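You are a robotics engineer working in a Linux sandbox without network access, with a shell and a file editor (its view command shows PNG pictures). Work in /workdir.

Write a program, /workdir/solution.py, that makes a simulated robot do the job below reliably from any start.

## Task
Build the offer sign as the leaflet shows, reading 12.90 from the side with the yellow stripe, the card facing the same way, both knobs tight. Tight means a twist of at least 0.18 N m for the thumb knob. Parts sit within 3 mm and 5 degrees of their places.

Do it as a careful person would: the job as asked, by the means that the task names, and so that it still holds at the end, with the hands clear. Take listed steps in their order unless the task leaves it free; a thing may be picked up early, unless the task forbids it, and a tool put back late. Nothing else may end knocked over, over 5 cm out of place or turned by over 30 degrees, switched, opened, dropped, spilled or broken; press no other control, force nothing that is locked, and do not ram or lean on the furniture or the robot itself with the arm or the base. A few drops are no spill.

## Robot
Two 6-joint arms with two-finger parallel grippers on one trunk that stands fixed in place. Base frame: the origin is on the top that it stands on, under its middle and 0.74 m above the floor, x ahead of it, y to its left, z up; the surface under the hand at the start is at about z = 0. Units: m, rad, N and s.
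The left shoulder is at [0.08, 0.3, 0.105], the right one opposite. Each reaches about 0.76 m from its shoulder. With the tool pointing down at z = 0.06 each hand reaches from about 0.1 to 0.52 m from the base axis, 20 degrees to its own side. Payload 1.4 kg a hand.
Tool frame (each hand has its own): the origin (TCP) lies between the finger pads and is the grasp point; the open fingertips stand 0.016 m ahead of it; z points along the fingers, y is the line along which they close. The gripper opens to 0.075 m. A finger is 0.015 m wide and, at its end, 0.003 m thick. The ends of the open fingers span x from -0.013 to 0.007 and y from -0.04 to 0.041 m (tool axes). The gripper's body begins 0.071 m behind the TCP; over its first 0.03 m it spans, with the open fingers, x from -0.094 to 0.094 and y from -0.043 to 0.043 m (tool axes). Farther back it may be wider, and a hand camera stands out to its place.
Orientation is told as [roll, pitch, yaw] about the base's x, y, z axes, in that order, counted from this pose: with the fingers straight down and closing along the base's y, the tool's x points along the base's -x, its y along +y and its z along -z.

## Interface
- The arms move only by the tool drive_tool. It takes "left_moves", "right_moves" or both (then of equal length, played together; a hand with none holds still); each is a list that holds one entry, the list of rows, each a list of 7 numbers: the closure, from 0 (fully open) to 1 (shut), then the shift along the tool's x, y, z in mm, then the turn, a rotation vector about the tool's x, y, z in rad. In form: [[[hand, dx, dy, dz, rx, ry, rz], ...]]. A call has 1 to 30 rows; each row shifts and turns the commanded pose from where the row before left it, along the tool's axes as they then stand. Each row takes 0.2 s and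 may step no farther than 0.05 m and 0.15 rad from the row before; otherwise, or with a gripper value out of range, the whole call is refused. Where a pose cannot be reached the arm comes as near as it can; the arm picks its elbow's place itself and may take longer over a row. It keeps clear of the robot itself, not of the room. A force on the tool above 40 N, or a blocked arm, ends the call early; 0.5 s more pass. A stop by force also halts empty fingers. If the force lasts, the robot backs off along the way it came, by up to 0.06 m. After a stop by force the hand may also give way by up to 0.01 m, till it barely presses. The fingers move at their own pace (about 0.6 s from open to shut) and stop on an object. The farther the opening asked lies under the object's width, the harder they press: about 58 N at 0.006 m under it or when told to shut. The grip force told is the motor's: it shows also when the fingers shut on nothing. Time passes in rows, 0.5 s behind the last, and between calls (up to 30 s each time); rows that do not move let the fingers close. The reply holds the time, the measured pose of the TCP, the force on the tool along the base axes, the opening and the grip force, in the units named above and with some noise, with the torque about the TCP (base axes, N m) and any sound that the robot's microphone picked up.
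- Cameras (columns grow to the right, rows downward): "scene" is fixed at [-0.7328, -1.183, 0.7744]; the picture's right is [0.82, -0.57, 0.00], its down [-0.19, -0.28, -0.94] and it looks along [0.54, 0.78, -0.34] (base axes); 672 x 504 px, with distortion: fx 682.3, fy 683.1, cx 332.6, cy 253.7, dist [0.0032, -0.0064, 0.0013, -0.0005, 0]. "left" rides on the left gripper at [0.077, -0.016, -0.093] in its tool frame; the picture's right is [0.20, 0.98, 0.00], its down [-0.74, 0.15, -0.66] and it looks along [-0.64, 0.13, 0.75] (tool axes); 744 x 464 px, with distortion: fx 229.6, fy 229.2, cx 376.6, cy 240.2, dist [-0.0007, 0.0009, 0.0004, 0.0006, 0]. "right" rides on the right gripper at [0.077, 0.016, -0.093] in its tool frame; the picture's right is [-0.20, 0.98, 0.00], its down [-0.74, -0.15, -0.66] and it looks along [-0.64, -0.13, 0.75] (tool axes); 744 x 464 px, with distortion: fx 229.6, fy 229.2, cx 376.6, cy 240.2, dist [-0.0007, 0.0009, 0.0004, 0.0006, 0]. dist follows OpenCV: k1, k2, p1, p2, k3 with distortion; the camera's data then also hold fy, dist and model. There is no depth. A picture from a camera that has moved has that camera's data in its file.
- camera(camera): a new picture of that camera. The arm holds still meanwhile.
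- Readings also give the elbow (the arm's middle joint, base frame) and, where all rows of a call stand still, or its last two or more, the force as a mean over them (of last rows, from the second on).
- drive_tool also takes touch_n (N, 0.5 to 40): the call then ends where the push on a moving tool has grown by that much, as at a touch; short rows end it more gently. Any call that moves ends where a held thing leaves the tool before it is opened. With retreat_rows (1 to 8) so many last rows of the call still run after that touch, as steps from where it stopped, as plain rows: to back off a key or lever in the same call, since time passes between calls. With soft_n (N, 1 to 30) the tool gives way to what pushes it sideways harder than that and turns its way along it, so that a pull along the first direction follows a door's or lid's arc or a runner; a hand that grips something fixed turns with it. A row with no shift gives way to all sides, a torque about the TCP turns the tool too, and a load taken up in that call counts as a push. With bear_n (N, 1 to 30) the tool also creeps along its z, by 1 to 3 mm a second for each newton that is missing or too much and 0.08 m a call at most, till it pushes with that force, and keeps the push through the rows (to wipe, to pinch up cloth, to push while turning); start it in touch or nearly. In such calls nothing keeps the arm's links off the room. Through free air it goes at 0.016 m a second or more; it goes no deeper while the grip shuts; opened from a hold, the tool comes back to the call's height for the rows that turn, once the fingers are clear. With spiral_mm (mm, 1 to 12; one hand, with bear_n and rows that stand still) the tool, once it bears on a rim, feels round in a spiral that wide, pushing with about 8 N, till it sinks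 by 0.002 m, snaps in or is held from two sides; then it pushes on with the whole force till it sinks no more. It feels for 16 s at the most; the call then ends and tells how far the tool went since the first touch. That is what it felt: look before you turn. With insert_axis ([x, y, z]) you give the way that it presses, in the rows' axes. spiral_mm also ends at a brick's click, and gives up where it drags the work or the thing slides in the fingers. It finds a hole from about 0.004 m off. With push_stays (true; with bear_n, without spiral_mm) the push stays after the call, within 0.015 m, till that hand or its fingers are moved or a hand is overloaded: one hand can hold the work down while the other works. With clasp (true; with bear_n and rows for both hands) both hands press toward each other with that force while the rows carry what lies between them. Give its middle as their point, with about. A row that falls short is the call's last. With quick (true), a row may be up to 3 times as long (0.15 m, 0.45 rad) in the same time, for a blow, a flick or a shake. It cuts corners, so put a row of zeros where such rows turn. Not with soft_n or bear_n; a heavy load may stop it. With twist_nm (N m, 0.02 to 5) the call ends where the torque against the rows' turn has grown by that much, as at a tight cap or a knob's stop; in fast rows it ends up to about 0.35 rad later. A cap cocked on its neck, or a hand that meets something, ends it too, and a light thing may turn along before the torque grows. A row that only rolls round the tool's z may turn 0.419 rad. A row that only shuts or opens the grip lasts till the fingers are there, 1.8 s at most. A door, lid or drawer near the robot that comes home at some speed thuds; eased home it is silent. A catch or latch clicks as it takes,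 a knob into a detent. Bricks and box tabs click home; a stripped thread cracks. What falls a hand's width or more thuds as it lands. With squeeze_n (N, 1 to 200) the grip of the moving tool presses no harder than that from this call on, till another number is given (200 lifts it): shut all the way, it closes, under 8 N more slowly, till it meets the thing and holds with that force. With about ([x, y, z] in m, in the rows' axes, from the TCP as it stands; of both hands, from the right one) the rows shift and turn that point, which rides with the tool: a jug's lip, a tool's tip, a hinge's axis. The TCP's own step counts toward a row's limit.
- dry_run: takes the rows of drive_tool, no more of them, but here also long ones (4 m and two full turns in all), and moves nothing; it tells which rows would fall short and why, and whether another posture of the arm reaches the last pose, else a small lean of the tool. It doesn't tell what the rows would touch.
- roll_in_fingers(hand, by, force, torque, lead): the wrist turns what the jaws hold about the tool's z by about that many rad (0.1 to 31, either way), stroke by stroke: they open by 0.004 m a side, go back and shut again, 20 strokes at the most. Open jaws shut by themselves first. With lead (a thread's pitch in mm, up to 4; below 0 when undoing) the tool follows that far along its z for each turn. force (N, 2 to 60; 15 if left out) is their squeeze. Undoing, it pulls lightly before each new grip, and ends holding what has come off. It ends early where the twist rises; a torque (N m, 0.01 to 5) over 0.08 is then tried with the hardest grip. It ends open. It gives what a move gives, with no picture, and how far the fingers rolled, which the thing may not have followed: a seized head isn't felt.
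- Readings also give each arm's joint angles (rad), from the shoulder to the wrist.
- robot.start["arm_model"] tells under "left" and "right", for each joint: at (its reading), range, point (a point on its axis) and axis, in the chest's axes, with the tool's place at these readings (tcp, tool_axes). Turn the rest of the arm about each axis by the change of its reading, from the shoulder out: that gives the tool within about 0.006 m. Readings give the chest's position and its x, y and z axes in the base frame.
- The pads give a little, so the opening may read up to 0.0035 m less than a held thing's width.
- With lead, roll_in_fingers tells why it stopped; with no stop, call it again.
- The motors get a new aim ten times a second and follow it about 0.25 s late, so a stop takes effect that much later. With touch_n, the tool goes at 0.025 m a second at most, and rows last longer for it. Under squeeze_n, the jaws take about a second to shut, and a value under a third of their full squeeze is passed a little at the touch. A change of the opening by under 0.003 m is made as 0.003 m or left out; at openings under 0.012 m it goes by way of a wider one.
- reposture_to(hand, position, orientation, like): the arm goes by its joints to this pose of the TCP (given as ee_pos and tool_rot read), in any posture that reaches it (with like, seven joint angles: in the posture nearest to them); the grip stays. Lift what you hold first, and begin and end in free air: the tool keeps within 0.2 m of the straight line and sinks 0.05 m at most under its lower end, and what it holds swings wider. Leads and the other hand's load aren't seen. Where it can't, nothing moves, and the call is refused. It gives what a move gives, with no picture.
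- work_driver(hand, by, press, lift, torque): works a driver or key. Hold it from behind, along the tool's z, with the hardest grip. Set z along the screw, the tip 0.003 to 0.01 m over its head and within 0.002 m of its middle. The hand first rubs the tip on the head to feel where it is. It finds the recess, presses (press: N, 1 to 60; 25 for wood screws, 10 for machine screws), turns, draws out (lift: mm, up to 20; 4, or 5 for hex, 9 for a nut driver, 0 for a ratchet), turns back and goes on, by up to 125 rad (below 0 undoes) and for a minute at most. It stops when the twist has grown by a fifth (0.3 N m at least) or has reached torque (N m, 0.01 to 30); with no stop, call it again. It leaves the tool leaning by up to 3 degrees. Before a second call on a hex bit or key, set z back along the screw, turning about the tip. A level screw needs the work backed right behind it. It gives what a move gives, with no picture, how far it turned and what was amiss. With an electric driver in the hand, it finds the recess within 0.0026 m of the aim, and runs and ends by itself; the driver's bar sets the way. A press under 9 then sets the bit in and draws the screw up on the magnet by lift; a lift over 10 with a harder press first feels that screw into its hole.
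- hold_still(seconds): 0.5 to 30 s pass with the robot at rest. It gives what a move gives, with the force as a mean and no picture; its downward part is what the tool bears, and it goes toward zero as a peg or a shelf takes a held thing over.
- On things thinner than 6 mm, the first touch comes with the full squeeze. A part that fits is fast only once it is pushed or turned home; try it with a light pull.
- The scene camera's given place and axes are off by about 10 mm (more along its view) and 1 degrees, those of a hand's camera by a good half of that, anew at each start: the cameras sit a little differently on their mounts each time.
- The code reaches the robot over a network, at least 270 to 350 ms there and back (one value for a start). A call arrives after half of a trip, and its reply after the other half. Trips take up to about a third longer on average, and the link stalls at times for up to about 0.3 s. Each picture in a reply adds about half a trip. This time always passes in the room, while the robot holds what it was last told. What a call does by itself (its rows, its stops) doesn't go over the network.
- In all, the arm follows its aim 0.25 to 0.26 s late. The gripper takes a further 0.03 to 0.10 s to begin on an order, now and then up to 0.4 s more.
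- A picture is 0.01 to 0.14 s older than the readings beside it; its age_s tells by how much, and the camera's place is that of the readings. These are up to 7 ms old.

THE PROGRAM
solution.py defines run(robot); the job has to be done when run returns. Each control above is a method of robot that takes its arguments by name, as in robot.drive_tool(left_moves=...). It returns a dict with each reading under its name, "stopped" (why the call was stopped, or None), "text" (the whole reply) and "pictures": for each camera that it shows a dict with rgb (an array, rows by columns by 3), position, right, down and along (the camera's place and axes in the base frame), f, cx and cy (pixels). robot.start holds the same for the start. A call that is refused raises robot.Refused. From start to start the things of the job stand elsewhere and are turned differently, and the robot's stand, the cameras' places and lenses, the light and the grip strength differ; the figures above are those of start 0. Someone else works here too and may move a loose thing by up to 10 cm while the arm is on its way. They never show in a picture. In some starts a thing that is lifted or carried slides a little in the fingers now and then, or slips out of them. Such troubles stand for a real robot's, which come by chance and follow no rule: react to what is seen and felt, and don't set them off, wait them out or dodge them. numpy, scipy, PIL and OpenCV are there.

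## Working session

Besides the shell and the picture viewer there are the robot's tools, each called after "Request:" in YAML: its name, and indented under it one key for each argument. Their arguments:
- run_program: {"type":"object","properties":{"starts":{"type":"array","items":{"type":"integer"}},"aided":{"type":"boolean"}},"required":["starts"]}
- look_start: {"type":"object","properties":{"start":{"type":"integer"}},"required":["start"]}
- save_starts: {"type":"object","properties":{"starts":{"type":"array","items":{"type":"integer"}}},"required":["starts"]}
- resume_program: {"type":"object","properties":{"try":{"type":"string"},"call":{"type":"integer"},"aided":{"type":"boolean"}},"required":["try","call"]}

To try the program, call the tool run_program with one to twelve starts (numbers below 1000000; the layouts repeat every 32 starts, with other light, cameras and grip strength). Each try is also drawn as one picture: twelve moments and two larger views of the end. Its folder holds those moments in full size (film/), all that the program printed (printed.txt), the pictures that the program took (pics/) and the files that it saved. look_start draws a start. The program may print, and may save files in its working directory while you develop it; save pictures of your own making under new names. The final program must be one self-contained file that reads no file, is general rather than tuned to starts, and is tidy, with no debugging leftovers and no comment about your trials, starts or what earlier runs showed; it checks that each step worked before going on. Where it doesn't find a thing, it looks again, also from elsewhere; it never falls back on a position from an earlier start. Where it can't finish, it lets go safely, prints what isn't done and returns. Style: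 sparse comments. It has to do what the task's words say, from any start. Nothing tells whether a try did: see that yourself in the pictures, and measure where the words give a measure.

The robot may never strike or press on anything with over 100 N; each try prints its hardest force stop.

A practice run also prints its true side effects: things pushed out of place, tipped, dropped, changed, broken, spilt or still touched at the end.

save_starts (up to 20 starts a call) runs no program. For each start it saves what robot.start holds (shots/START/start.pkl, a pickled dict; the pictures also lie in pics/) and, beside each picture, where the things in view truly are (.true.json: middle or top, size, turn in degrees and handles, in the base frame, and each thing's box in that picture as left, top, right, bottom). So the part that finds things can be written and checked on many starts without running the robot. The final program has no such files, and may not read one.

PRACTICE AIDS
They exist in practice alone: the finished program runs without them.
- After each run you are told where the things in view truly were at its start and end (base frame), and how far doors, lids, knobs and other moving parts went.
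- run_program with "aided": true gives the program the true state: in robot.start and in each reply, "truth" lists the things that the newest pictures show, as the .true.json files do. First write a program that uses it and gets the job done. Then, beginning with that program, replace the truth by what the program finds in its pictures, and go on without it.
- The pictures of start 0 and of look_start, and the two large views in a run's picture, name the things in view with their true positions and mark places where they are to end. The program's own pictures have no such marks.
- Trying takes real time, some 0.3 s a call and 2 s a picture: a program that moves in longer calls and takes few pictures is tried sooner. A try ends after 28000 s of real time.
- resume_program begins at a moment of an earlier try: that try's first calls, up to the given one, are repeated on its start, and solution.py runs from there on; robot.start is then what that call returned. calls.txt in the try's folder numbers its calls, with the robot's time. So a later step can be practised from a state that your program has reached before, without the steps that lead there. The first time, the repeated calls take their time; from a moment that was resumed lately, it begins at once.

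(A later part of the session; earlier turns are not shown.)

```bash
cd /workdir && for f in common off lay plans plans2 r_survey r_hand; do echo "#### $f"; cat dev/$f.py; done; ls data view; ls shots/1 shots/1/pics; python -c "
import json;print(json.dumps(json.load(open('start0/pics/000_scene.json')))[:600])"
```

```text
#### common
import pickle, time, io, os, sys, traceback
NAMES={'sign base':'base','post holder':'holder','sign post':'post','offer card':'card','thumb knob':'knob','offer sign leaflet':'leaflet'}
def tname(n): return NAMES.get(n,'tile' if n.endswith('tile') else n)
class Rec:
    """counts calls, keeps the truth"""
    def __init__(self, robot):
        self._r=robot; self.start=robot.start; self.Refused=robot.Refused; self.n=0; self.log=[]; self.truth={}; self.last=robot.start
        self._t(robot.start)
    def _t(self,r):
        for t in r.get('truth') or []:
            for k in [k for k,o in self.truth.items() if k[0]==t['name'] and (t['name'] not in('sign post','thumb knob') or np.linalg.norm(np.subtract(o['centre'],t['centre']))<0.02)]: del self.truth[k]
            self.truth[(t['name'],tuple(t['centre']))]=t
        if r.get('truth') is not None: self.now=r['truth']
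    def __getattr__(self,n):
        f=getattr(self._r,n)
        def g(**kw):
            try: r=f(**kw)
            except self.Refused as e:
                print('REFUSED',n,e);raise
            self.n+=1;self._t(r)
            if n!='camera': self.last=r
            if r.get('stopped'): print('STOP',self.n,r['stopped'])
            odd=[l for l in r.get('text','').split('\n') if any(w in l for w in('reach','sound','hear','short','clear of'))]
            if odd: print('ODD',self.n,odd)
            return r
        return g
def shapes():
    out={k:v for k,v in globals().items() if isinstance(v,Shape)};out.update({'T'+k:v for k,v in TILES.items()});return out
class Pk(pickle.Pickler):
    def persistent_id(self,o):
        if isinstance(o,Shape): return ('shape',[k for k,v in shapes().items() if v is o][0])
        if isinstance(o,Rec): return ('robot',0)
        if isinstance(o,type) and globals().get(o.__name__) is o and o.__module__==Shape.__module__: return ('cls',o.__name__)
        return None
class Upk(pickle.Unpickler):
    robot=None
    def persistent_load(self,p): return shapes()[p[1]] if p[0]=='shape' else globals()[p[1]] if p[0]=='cls' else self.robot
def dump(job,name,keep=None):
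    j=copy.copy(job);j.pools={}
    def slim(p):
        p=copy.copy(p)
        for k in('colours','free','window'): p.__dict__.pop(k,None)
        return p
    j.pictures=[slim(p) for p in (job.pictures if keep is None else job.pictures[-keep:])];j.windows={a:slim(p) for a,p in job.windows.items()}
    j.truth=list(job.drive.robot.truth.values());j.call=job.drive.robot.n
    with open(name,'wb') as f: Pk(f).dump(j)
def restore(name,robot=None):
    u=Upk(open(name,'rb'));u.robot=robot;j=u.load();j.pools={a:posture_pool(a,25000) for a in j.arms}
    if robot is not None: robot.n=j.call;j.drive.take(robot.start)
    return j
def tpose(t): return frame(t['centre'],rot(2,np.radians(t['yaw'])))
def compare(job,truth):
    tb=[t for t in truth if t['name']=='sign base'][0];G=tpose(tb)@inv(job.base.T);out=[]
    for t in truth:
        c=[x for x in job.things if x.name.split(' of')[0]==tname(t['name']) or (tname(t['name'])=='tile' and x.name.startswith('tile ') and x.name!='tile rail')]
        if not c: continue
        c=[x for x in c if x.T is not None]
        if not c: out.append((t['name'],None));continue
        x=min(c,key=lambda x:norm(pos(G@x.pose())-t['centre']));P=G@x.pose()
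        out.append((t['name'],(pos(P)-t['centre'])/MM,np.degrees(wrap(yaw_of(P)-np.radians(t['yaw']))),x))
    return out
#### off
import sys;sys.path.insert(0,'/workdir/tools');sys.path.insert(0,'/workdir/dev')
import build;build.load(['/workdir/dev/common.py'])
from sol import *
import sol,pickle,time,glob
from mont import mont
def draw(p,items,k=1,boxes=[],flip=True):
    im=cv2.resize(np.ascontiguousarray(p.rgb[...,::-1].astype(np.uint8)),None,fx=k,fy=k,interpolation=cv2.INTER_CUBIC)
    for shape,T in items:
        o=Outline(p,shape,T,boxes)
        if not len(o.points): continue
        u,n,J=o.project(T);d,w=o.nearest_edges(u,n,2)
        for ui,di,wi in zip(u,d,w):
            x,y=np.round((ui+.5)*k-.5).astype(int);c=(255,0,0) if wi==0 else (0,255,0) if abs(di)<.8 else (255,0,255)
            if k>1: cv2.circle(im,(int(x),int(y)),1,c,-1)
            else: im[y:y+2,x:x+2]=c
    return im[::-1,::-1].copy() if flip else im
def cmap(p):
    pal=np.array([(255,0,0),(255,255,255),(0,0,255),(0,255,255),(0,255,0),(0,100,200),(0,0,0)],np.float32)
    return (np.clip(np.moveaxis(p.colours,0,-1).astype(np.float32).clip(0,1)@pal,0,255)*(.3+.7*p.free[...,None])).astype(np.uint8)[::-1,::-1].copy()
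def crop(p,point,size=60,k=5,items=[],gamma=1):
    u=p.pixels(apply(inv(p.pose()),point));im=draw(p,items,k,flip=False)
    im=cv2.getRectSubPix(im,(size*k,size*k),tuple(((u+.5)*k).tolist()))[::-1,::-1].copy()
    return (255*(im/255.)**gamma).astype(np.uint8)
def latest(s,name='survey.pkl'): return sorted(glob.glob(f'/workdir/runs/*_start{s}/{name}'))[-1]
#### lay
# offline layouts from the truth
from off import *
import re,json,os
SH={'base':BASE,'holder':HOLDER,'card':CARD,'post':POST,'knob':KNOB,'tile rail':TILE_RAIL,'card rail':CARD_RAIL,'top rail':TOP_RAIL}
MARK=dict(one='1',two='2',nine='9',zero='0',three='3',six='6',point='.')
class Fake:
    Refused=Exception
    start=pickle.load(open('/workdir/shots/1/start.pkl','rb'))
def layouts():
    return json.load(open('/workdir/data/layouts.json'))
def job_for(truth,cls):
    j=cls(Fake());j.surveyed=True;j.tile={};used=set()
    for a in j.arms: a.q=a.goal=a.aim=mirrored(a,PARK)
    for t in truth:
        n=tname(t['name']);c=[x for x in j.things if x.name==n and x not in used]
        if not c: continue
        x=c[0];used.add(x);T=tpose(t)
        if n=='leaflet': T=T@frame((0,-0.0295,0),LEAFLET_LEAN)
        if n=='tile': m=MARK[t['name'].split()[1]];x.shape=TILES[m];j.tile[m]=x
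        j.put(x,T)
    return j
#### plans
from lay import *
def seat(j,shape,x,foot,turns): return [j.base.T@frame((x,0,foot+shape.size[2]/2-0.018),rot(2,a)) for a in turns]
def desc(p,thing):
    if p is None: return 'NONE'
    t=p.goal@p.grasp;z=t[:3,2];tilt=np.degrees(np.arccos(-z[2]))*np.sign(t[2,0]+1e-9)
    tip=apply(p.grasp,TIP)*1000
    return '%s %.1f w%d t%d (%d,%d)'%(p.arm.name[0],p.cost,p.width*1000,tilt,tip[0],tip[2])
for s,th in layouts().items():
    if len(sys.argv)>1 and s not in sys.argv[1:]: continue
    j=job_for(th,Grasper);out=[];t0=time.time()
    steps=[(j.posts[0],-.1,.018,np.arange(4)*QUARTER,[0,.026]),(j.posts[1],.1,.018,np.arange(4)*QUARTER,[0,.026]),(j.rails[0],0,.039,[0,np.pi],[0.,.04,.08,.12,.156])]
    steps+=[(j.tile[m],x,.045,[0],[0,.016]) for m,x in zip('12.90',(-.0635,-.030,-.0035,.0235,.0605))]
    steps+=[(j.rails[1],0,.090,[0,np.pi],[0,.035,.07,.105]),(j.card,0,.104,[0],[0,.013]),(j.rails[2],0,.164,[0,np.pi],[0,.03])]
    steps+=[(k,x,.176,np.arange(24)*np.pi/12,[0,.02]) for k,x in zip(j.knobs,(-.1,.1))]
    for thing,x,foot,turns,lifts in steps:
        S=seat(j,thing.shape,x,foot,turns);p=None
        if thing.shape is KNOB:
            for a in np.arange(12)*np.pi/12:
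                thing.T=thing.T@frame(R=rot(2,np.pi/12));p=j.direct_plan(thing,S,lifts)
                if p: break
        else: p=j.direct_plan(thing,S,lifts)
        out.append(desc(p,thing));thing.T=S[0]
    print(s,'%.0fs'%(time.time()-t0),' | '.join(n+':'+o for n,o in zip('P P TR 1 2 . 9 0 CR C TOP K K'.split(),out)))
#### plans2
from lay import *
def seat(j,shape,x,foot,turns): return [j.base.T@frame((x,0,foot+shape.size[2]/2-0.018),rot(2,a)) for a in turns]
def tilt(t): return int(round(np.degrees(np.arccos(-t[2,2]))*np.sign(t[2,0]+1e-9)))
for s,th in layouts().items():
    if len(sys.argv)>1 and s not in sys.argv[1:]: continue
    j=job_for(th,Grasper);print('==',s,pos(j.base.T)[:2])
    for p,x in zip(j.posts,(-.1,.1)): p.T=seat(j,POST,x,.018,[0])[0]
    r=j.rails[0];g=grasps_of(r.shape);S=seat(j,r.shape,0,.039,[0])[0];r.T=S;out=[]
    low=(apply(g.poses,PALM[:,:3])[...,2]-PALM[:,3]).min(1)+.007
    for a in j.arms:
        among=np.flatnonzero(low>.005);got=[]
        for drop in (.1,.07,.05,.04,.03,.02,.01,0):
            c=j.hold_costs(a,r,S,[drop,.1,.156],among);among=among[c<np.inf];c=c[c<np.inf]
            if len(among): k=among[(c+g.costs[among]).argmin()];got.append('%d:t%d,x%d,c%.1f'%(drop*1000,tilt(S@g.poses[k]),apply(g.poses[k],TIP)[0]*1000,c.min()))
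        print(' TR',a.name[0],got[-3:])
    for m,x in zip('12.90',(-.0635,-.030,-.0035,.0235,.0605)):
        t=j.tile[m];g=grasps_of(t.shape);S=seat(j,t.shape,x,.045,[0])[0];o=[]
        for a in j.arms:
            c=j.hold_costs(a,t,S,[0,.016],slice(None))+g.costs;seen={}
            for k in np.argsort(c):
                if c[k]==np.inf: break
                T=S@g.poses[k];key=('F' if g.widths[k]<.015 else 'E')+('+' if (T[:3,0]@S[:3,0] if g.widths[k]<.015 else T[:3,0]@S[:3,1])>0 else '-')
                seen.setdefault(key,[]).append((tilt(T),c[k]))
            o.append(a.name[0]+':'+' '.join('%s[%d..%d]%.1f'%(k,min(x[0] for x in v),max(x[0] for x in v),v[0][1]) for k,v in seen.items()))
        print('  ',m,' '.join(o));t.T=S
#### r_survey
def run(robot):
    robot=Rec(robot);t0=time.process_time();job=Surveyor(robot)
    P=print
    log=open('log.txt','w');globals()['print']=lambda *a:P(*a,file=log)
    try: job.survey()
    except Exception: P(traceback.format_exc()[-600:])
    dump(job,'survey.pkl')
    P('cpu',round(time.process_time()-t0),'calls',robot.n,'pics',len(job.pictures),os.getcwd(),os.path.exists('/workdir/src'))
    bad=[(n,r[0] is not None and np.round(r[0]).tolist()) for n,*r in compare(job,list(robot.truth.values())) if r[0] is None or norm(r[0])>(4 if 'leaf' not in n else 45)]
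    P('BAD',bad);log.close()
#### r_hand
def run(robot):
    robot=Rec(robot);job=restore('/workdir/runs/009_start1/survey.pkl',robot);d=job.drive;log=[]
    L,R=job.arms;job.pictures=[];states=[]
    for q in ([-0.75,0.0,1.4,1.35,0,0],[-0.75,0.0,1.4,1.35,0,1.57],[-0.75,0.0,1.4,1.35,0,-1.57]):
        job.go(L,np.array(q));T=L.tool()
        pts=apply(T,grid([-0.1,0,0.1],[-0.03,0.03],[-0.15,-0.05]))
        for want in (-unit(np.array([0.7,0.7,0])),-unit(np.array([0.4,0.4,0.5]))):
            def merit(shown,rays,q): return 2*shown.mean(1)*ramp(norm(rays.mean(1)),0.5,0.2)*ramp(unit(rays.mean(1))@(want*[-0.3,1,1]/norm(want*[-0.3,1,1])),0.3,1)
            L0=L.q;b=job.other
            pool,picture=job.pools[R],job.windows[R];cams=R.tool(pool)@R.lens()
            shown=picture.lookup(picture.window,picture.pixels(apply(inv(cams),pts)));w=merit(shown,pos(cams)[:,None]-pts,pool)
            best=np.argsort(-w)[:600];best=best[job.clearance(R,pool[best],FULL_GAP,job.obstacles())>0.03]
            job.go(R,pool[best[0]]);job.look(R);states.append((L.tool(),inv(L.tool())@job.pictures[-1].pose(),L.q.copy()))
        job.park(R)
    job.states=states;dump(job,'hand.pkl')
data:
layouts.json
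s0.pkl
s1.pkl
s2.pkl
s3.pkl
s30.pkl
s4.pkl
s5.pkl
s6.pkl
s7.pkl
s8.pkl
s9.pkl

view:
a.png
b.png
shots/1:
pics
start.pkl

shots/1/pics:
000_left.json
000_left.png
000_left.true.json
000_right.json
000_right.png
000_right.true.json
000_scene.json
000_scene.png
000_scene.true.json
{"position": [-0.7328, -1.183, 0.7744], "right": [0.8231, -0.5679, 0.0], "down": [-0.1903, -0.2758, -0.9422], "along": [0.5351, 0.7755, -0.3351], "f": 682.3, "cx": 332.6, "cy": 253.7, "fy": 683.1, "dist": [0.0032, -0.0064, 0.0013, -0.0005, 0], "model": "radial", "age_s": 0.104}
```

View /workdir/start0/pics/000_scene.png

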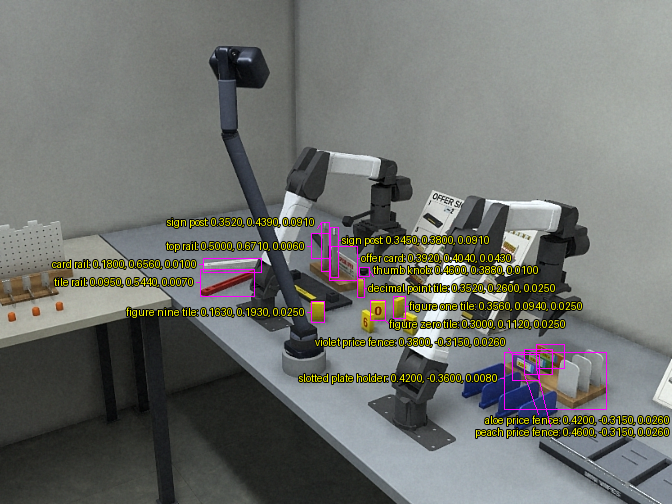

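```bash
cd /workdir && python tools/build.py dev/common.py dev/r_survey.py && python -c "import ast;ast.parse(open('solution.py').read())"
```

```text
(no output)
```

Request:
run_program:
  starts: [1,6,30,0]
  aided: true

```text
start 1: the program ran to its end; ended at 225 s after 75 calls; force stops 0; side effects: none; picture: runs/012_start1/film.png
truly, at the start (base frame, m): tile rail middle [0.493, 0.174, 0.007], turned 86.0 degrees; card rail middle [0.317, 0.245, 0.01], turned -54.0 degrees; top rail middle [0.435, 0.208, 0.006], turned -86.0 degrees; sign post middle [0.425, -0.038, 0.091], turned -87.0 degrees; sign post middle [0.429, -0.098, 0.091], turned -87.0 degrees; offer card middle [0.471, -0.066, 0.043], turned -87.0 degrees; figure one tile middle [0.267, -0.393, 0.025], turned -148.0 degrees; figure two tile middle [0.353, -0.216, 0.025], turned -6.0 degrees; decimal point tile middle [0.239, -0.23, 0.025], turned -120.0 degrees; figure nine tile middle [0.425, -0.326, 0.025], turned -134.0 degrees; figure zero tile middle [0.395, -0.381, 0.025], turned 13.0 degrees; thumb knob middle [0.154, 0.312, 0.01], turned -22.0 degrees; thumb knob middle [0.083, 0.077, 0.01], turned 121.0 degrees; figure three tile middle [0.315, -0.4, 0.025], turned -86.0 degrees; figure six tile middle [0.235, -0.33, 0.025], turned -92.0 degrees; offer sign leaflet middle [0.618, -0.289, 0.133], turned -88.0 degrees
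truly, at the end (base frame, m): tile rail middle [0.493, 0.174, 0.007], turned 86.0 degrees; card rail middle [0.317, 0.245, 0.01], turned -54.0 degrees; top rail middle [0.435, 0.208, 0.006], turned -86.0 degrees; sign post middle [0.425, -0.038, 0.091], turned -87.0 degrees; offer card middle [0.471, -0.066, 0.043], turned -87.0 degrees; figure one tile middle [0.267, -0.393, 0.025], turned -148.0 degrees; figure two tile middle [0.353, -0.216, 0.025], turned -6.0 degrees; decimal point tile middle [0.239, -0.23, 0.025], turned -120.0 degrees; figure nine tile middle [0.425, -0.326, 0.025], turned -134.0 degrees; figure zero tile middle [0.395, -0.381, 0.025], turned 13.0 degrees; thumb knob middle [0.154, 0.312, 0.01], turned -22.0 degrees; thumb knob middle [0.083, 0.077, 0.01], turned 121.0 degrees; figure three tile middle [0.315, -0.4, 0.025], turned -86.0 degrees; figure six tile middle [0.235, -0.33, 0.025], turned -92.0 degrees; lane divider middle [0.27, -0.699, 0.026], turned -92.0 degrees; lane divider middle [0.27, -0.746, 0.026], turned -89.0 degrees
cpu 38 calls 75 pics 29 /workdir/runs/012_start1 True
BAD []

start 6: the program ran to its end; ended at 218 s after 73 calls; force stops 0; side effects: none; picture: runs/012_start6/film.png
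truly, at the start (base frame, m): tile rail middle [0.445, 0.396, 0.007], turned 115.0 degrees; card rail middle [0.579, 0.257, 0.01], turned -135.0 degrees; top rail middle [0.647, 0.254, 0.006], turned -135.0 degrees; sign post middle [0.463, 0.066, 0.091], turned -156.0 degrees; sign post middle [0.408, 0.042, 0.091], turned -156.0 degrees; offer card middle [0.453, 0.013, 0.043], turned -156.0 degrees; figure one tile middle [0.327, -0.047, 0.025], turned -168.0 degrees; figure two tile middle [0.147, -0.151, 0.025], turned 74.0 degrees; decimal point tile middle [0.223, -0.065, 0.025], turned 7.0 degrees; figure nine tile middle [0.282, -0.203, 0.025], turned -162.0 degrees; figure zero tile middle [0.045, 0.079, 0.025], turned 19.0 degrees; thumb knob middle [0.677, -0.011, 0.01], turned 120.0 degrees; thumb knob middle [0.45, 0.24, 0.01], turned 6.0 degrees; sign base middle [0.283, 0.141, 0.018], turned -135.0 degrees; offer sign leaflet middle [0.392, -0.289, 0.133], turned -135.0 degrees; post holder middle [0.443, 0.035, 0.012], turned -156.0 degrees
truly, at the end (base frame, m): tile rail middle [0.445, 0.396, 0.007], turned 115.0 degrees; card rail middle [0.579, 0.257, 0.01], turned -135.0 degrees; top rail middle [0.647, 0.254, 0.006], turned -135.0 degrees; sign post middle [0.463, 0.066, 0.091], turned -156.0 degrees; sign post middle [0.408, 0.042, 0.091], turned -156.0 degrees; offer card middle [0.453, 0.013, 0.043], turned -156.0 degrees; figure one tile middle [0.327, -0.047, 0.025], turned -168.0 degrees; figure two tile middle [0.147, -0.151, 0.025], turned 74.0 degrees; decimal point tile middle [0.223, -0.065, 0.025], turned 7.0 degrees; figure nine tile middle [0.282, -0.203, 0.025], turned -162.0 degrees; figure zero tile middle [0.045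, 0.079, 0.025], turned 19.0 degrees; thumb knob middle [0.677, -0.011, 0.01], turned 120.0 degrees; offer sign leaflet middle [0.392, -0.289, 0.133], turned -135.0 degrees; peach price fence middle [-0.039, -0.477, 0.026], turned -135.0 degrees; aloe price fence middle [-0.067, -0.449, 0.026], turned -135.0 degrees; violet price fence middle [-0.095, -0.421, 0.026], turned -135.0 degrees
cpu 37 calls 73 pics 29 /workdir/runs/012_start6 True
BAD [('figure six tile', [6.0, 6.0, 0.0])]

start 30: the program ran to its end; ended at 389 s after 115 calls; force stops 0; side effects: none; picture: runs/012_start30/film.png
truly, at the start (base frame, m): tile rail middle [0.098, 0.071, 0.007], turned -34.0 degrees; card rail middle [0.242, 0.111, 0.01], turned -60.0 degrees; top rail middle [0.287, 0.223, 0.006], turned 139.0 degrees; sign post middle [0.404, -0.053, 0.091], turned -46.0 degrees; sign post middle [0.446, -0.096, 0.091], turned -46.0 degrees; offer card middle [0.456, -0.044, 0.043], turned -46.0 degrees; figure one tile middle [0.35, -0.351, 0.025], turned 175.0 degrees; figure two tile middle [0.494, -0.003, 0.025], turned 99.0 degrees; decimal point tile middle [0.611, -0.266, 0.025], turned -125.0 degrees; figure nine tile middle [0.71, -0.404, 0.025], turned -63.0 degrees; figure zero tile middle [0.529, -0.23, 0.025], turned -13.0 degrees; thumb knob middle [0.243, -0.01, 0.01], turned 125.0 degrees; thumb knob middle [0.083, -0.149, 0.01], turned -48.0 degrees; sign base middle [0.354, -0.212, 0.018], turned -45.0 degrees; figure six tile middle [0.541, -0.421, 0.025], turned -47.0 degrees; post holder middle [0.439, -0.061, 0.012], turned -46.0 degrees
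truly, at the end (base frame, m): tile rail middle [0.098, 0.071, 0.007], turned -34.0 degrees; card rail middle [0.242, 0.111, 0.01], turned -60.0 degrees; top rail middle [0.287, 0.223, 0.006], turned 139.0 degrees; sign post middle [0.404, -0.053, 0.091], turned -46.0 degrees; sign post middle [0.446, -0.096, 0.091], turned -46.0 degrees; offer card middle [0.456, -0.044, 0.043], turned -46.0 degrees; figure one tile middle [0.35, -0.351, 0.025], turned 175.0 degrees; figure two tile middle [0.494, -0.003, 0.025], turned 99.0 degrees; decimal point tile middle [0.611, -0.266, 0.025], turned -125.0 degrees; figure nine tile middle [0.71, -0.404, 0.025], turned -63.0 degrees; figure zero tile middle [0.529, -0.23, 0.025], turned -13.0 degrees; thumb knob middle [0.243, -0.01, 0.01], turned 125.0 degrees; thumb knob middle [0.083, -0.149, 0.01], turned -48.0 degrees
cpu 86 calls 115 pics 36 /workdir/runs/012_start30 True
BAD [('card rail', False), ('top rail', [-189.0, -142.0, -0.0]), ('sign post', [4.0, 2.0, 0.0]), ('offer card', [5.0, 1.0, -0.0]), ('figure two tile', [37.0, -226.0, -0.0]), ('decimal point tile', [4.0, 1.0, 0.0]), ('thumb knob', [-4.0, 2.0, -0.0])]

start 0: the program ran to its end; ended at 226 s after 74 calls; force stops 0; side effects: none; picture: runs/012_start0/film.png
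truly, at the start (base frame, m): tile rail middle [0.095, 0.544, 0.007], turned 16.0 degrees; card rail middle [0.18, 0.656, 0.01], turned -18.0 degrees; top rail middle [0.5, 0.671, 0.006], turned 72.0 degrees; sign post middle [0.352, 0.439, 0.091], turned -97.0 degrees; sign post middle [0.345, 0.38, 0.091], turned -97.0 degrees; offer card middle [0.392, 0.404, 0.043], turned -97.0 degrees; figure one tile middle [0.356, 0.094, 0.025], turned -168.0 degrees; figure two tile middle [0.43, -0.028, 0.025], turned 53.0 degrees; decimal point tile middle [0.352, 0.26, 0.025], turned 64.0 degrees; figure nine tile middle [0.163, 0.193, 0.025], turned 140.0 degrees; figure zero tile middle [0.3, 0.112, 0.025], turned -31.0 degrees; thumb knob middle [0.46, 0.388, 0.01], turned 172.0 degrees; violet price fence middle [0.38, -0.315, 0.026], turned -90.0 degrees; aloe price fence middle [0.42, -0.315, 0.026], turned -90.0 degrees; peach price fence middle [0.46, -0.315, 0.026], turned -90.0 degrees; slotted plate holder middle [0.42, -0.36, 0.008], turned -90.0 degrees
truly, at the end (base frame, m): tile rail middle [0.095, 0.544, 0.007], turned 16.0 degrees; card rail middle [0.18, 0.656, 0.01], turned -18.0 degrees; top rail middle [0.5, 0.671, 0.006], turned 72.0 degrees; sign post middle [0.352, 0.439, 0.091], turned -97.0 degrees; sign post middle [0.345, 0.38, 0.091], turned -97.0 degrees; offer card middle [0.392, 0.404, 0.043], turned -97.0 degrees; figure two tile middle [0.43, -0.028, 0.025], turned 53.0 degrees; decimal point tile middle [0.352, 0.26, 0.025], turned 64.0 degrees; figure nine tile middle [0.163, 0.193, 0.025], turned 140.0 degrees; figure zero tile middle [0.3, 0.112, 0.025], turned -31.0 degrees; thumb knob middle [0.136, 0.438, 0.01], turned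 76.0 degrees; lane divider middle [0.27, -0.393, 0.026], turned -91.0 degrees; back stop middle [0.38, -0.425, 0.048], turned -90.0 degrees; lane divider middle [0.27, -0.346, 0.026], turned -89.0 degrees; sign base middle [0.25, 0.35, 0.018], turned -90.0 degrees; back stop middle [0.42, -0.425, 0.048], turned -90.0 degrees
cpu 35 calls 74 pics 28 /workdir/runs/012_start0 True
BAD []
```

```bash
cd /workdir && cat runs/012_start30/log.txt | head -70; cat runs/012_start6/log.txt | head -40
```

```text
leaflet 0.43982454093634055
hit holder [ 0.441 -0.076  0.012] 0.4
hit tile rail [0.105 0.075 0.007] 0.55
hit card rail [0.244 0.125 0.01 ] 0.31
hit card rail [0.258 0.101 0.01 ] 0.3
hit top rail [0.109 0.084 0.006] 0.7
hit top rail [ 0.387 -0.181  0.006] 0.58
hit top rail [-0.108 -0.107  0.006] 0.0
hit tile [ 0.353 -0.355  0.025] 0.79
hit tile [ 0.535 -0.24   0.025] 0.79
hit tile [ 0.536 -0.239  0.025] 0.7
hit tile [ 0.543 -0.432  0.025] 0.68
hit tile [ 0.542 -0.431  0.025] 0.65
hit tile [ 0.615 -0.277  0.025] 0.63
hit tile [ 0.642 -0.426  0.025] 0.59
hit tile [ 0.71  -0.419  0.025] 0.57
hit tile [ 0.351 -0.356  0.025] 0.54
hit tile [ 0.645 -0.427  0.025] 0.54
hit tile [ 0.71  -0.418  0.025] 0.53
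hit tile [ 0.541 -0.433  0.025] 0.48
hit tile [ 0.622 -0.277  0.025] 0.45
hit tile [ 0.539 -0.242  0.025] 0.35
hit tile [ 0.707 -0.416  0.025] 0.34
hit tile [ 0.512 -0.008  0.025] 0.33
hit tile [ 0.647 -0.429  0.025] 0.33
hit tile [ 0.704 -0.416  0.025] 0.3
hit tile [ 0.35  -0.356  0.025] 0.28
hit tile [ 0.621 -0.276  0.025] 0.27
hit tile [ 0.512 -0.009  0.025] 0.24
hit tile [ 0.353 -0.251  0.025] 0.1
hit knob [ 0.253 -0.007  0.01 ] 0.6
hit knob [ 0.089 -0.145  0.01 ] 0.52
hit knob [0.377 0.158 0.01 ] 0.28
hit knob [0.218 0.312 0.01 ] 0.24
hit knob [ 0.288 -0.116  0.01 ] 0.19
hit knob [ 0.091 -0.241  0.01 ] 0.15
hit holder [ 0.446 -0.066  0.012] 0.54
card [np.float64(0.35179301672975316), np.float64(0.1579422544764703)]
hit card rail [0.242 0.123 0.01 ] 0.41
hit tile [ 0.656 -0.434  0.025] 0.8
hit tile [ 0.718 -0.429  0.025] 0.61
hit tile [ 0.648 -0.43   0.025] 0.6
hit tile [ 0.615 -0.278  0.025] 0.58
hit tile [ 0.505 -0.012  0.025] 0.57
hit tile [ 0.545 -0.438  0.025] 0.41
hit tile [ 0.5   -0.01   0.025] 0.35
hit card rail [0.257 0.1   0.01 ] 0.44
leaflet 0.4190776246411058
hit holder [0.436 0.034 0.012] 0.56
card [np.float64(0.7315354948538205), np.float64(0.14810856073716097)]
hit tile rail [0.443 0.39  0.007] 0.87
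hit card rail [0.579 0.254 0.01 ] 0.81
hit top rail [0.646 0.248 0.006] 0.83
hit top rail [0.31  0.107 0.006] 0.71
hit top rail [0.375 0.181 0.006] 0.2
hit tile [ 0.214 -0.066  0.025] 0.96
hit tile [ 0.07  -0.149  0.025] 0.93
hit tile [ 0.135 -0.152  0.025] 0.91
hit tile [ 0.319 -0.05   0.025] 0.89
hit tile [ 0.272 -0.205  0.025] 0.88
hit tile [0.036 0.081 0.025] 0.84
hit tile [0.035 0.081 0.025] 0.84
hit tile [0.035 0.08  0.025] 0.81
hit tile [ 0.071 -0.15   0.025] 0.8
hit tile [0.037 0.081 0.025] 0.8
hit tile [ 0.136 -0.149  0.025] 0.76
hit tile [ 0.27  -0.206  0.025] 0.73
hit tile [ 0.322 -0.05   0.025] 0.7
hit tile [ 0.069 -0.038  0.025] 0.69
hit tile [ 0.135 -0.153  0.025] 0.65
hit tile [ 0.067 -0.153  0.025] 0.61
hit tile [ 0.322 -0.052  0.025] 0.51
hit tile [0.043 0.084 0.025] 0.4
hit tile [ 0.262 -0.208  0.025] 0.36
hit tile [ 0.219 -0.064  0.025] 0.35
hit tile [0.031 0.081 0.025] 0.34
hit tile [ 0.281 -0.203  0.025] 0.32
hit tile [ 0.209 -0.062  0.025] 0.19
hit knob [ 0.671 -0.019  0.01 ] 0.83
hit knob [0.448 0.236 0.01 ] 0.8
hit knob [0.507 0.177 0.01 ] 0.4
hit knob [ 0.143 -0.151  0.01 ] 0.34
```

```bash
cd /workdir/dev && cat > v1.py <<'E'
from off import *
s=sys.argv[1];j=restore(latest(s));ids=list(map(int,sys.argv[2:])) or range(len(j.pictures))[-9:]
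print(len(j.pictures))
ims=[draw(j.pictures[i],[(t.shape,t.T) for t in j.known()]) for i in ids]
cv2.imwrite('/workdir/view/a.png',np.vstack([np.hstack(ims[k:k+2]) for k in range(0,len(ims)-1,2)]))
E
python v1.py 30 0 2 4 6 8 10
```

```text
36
```

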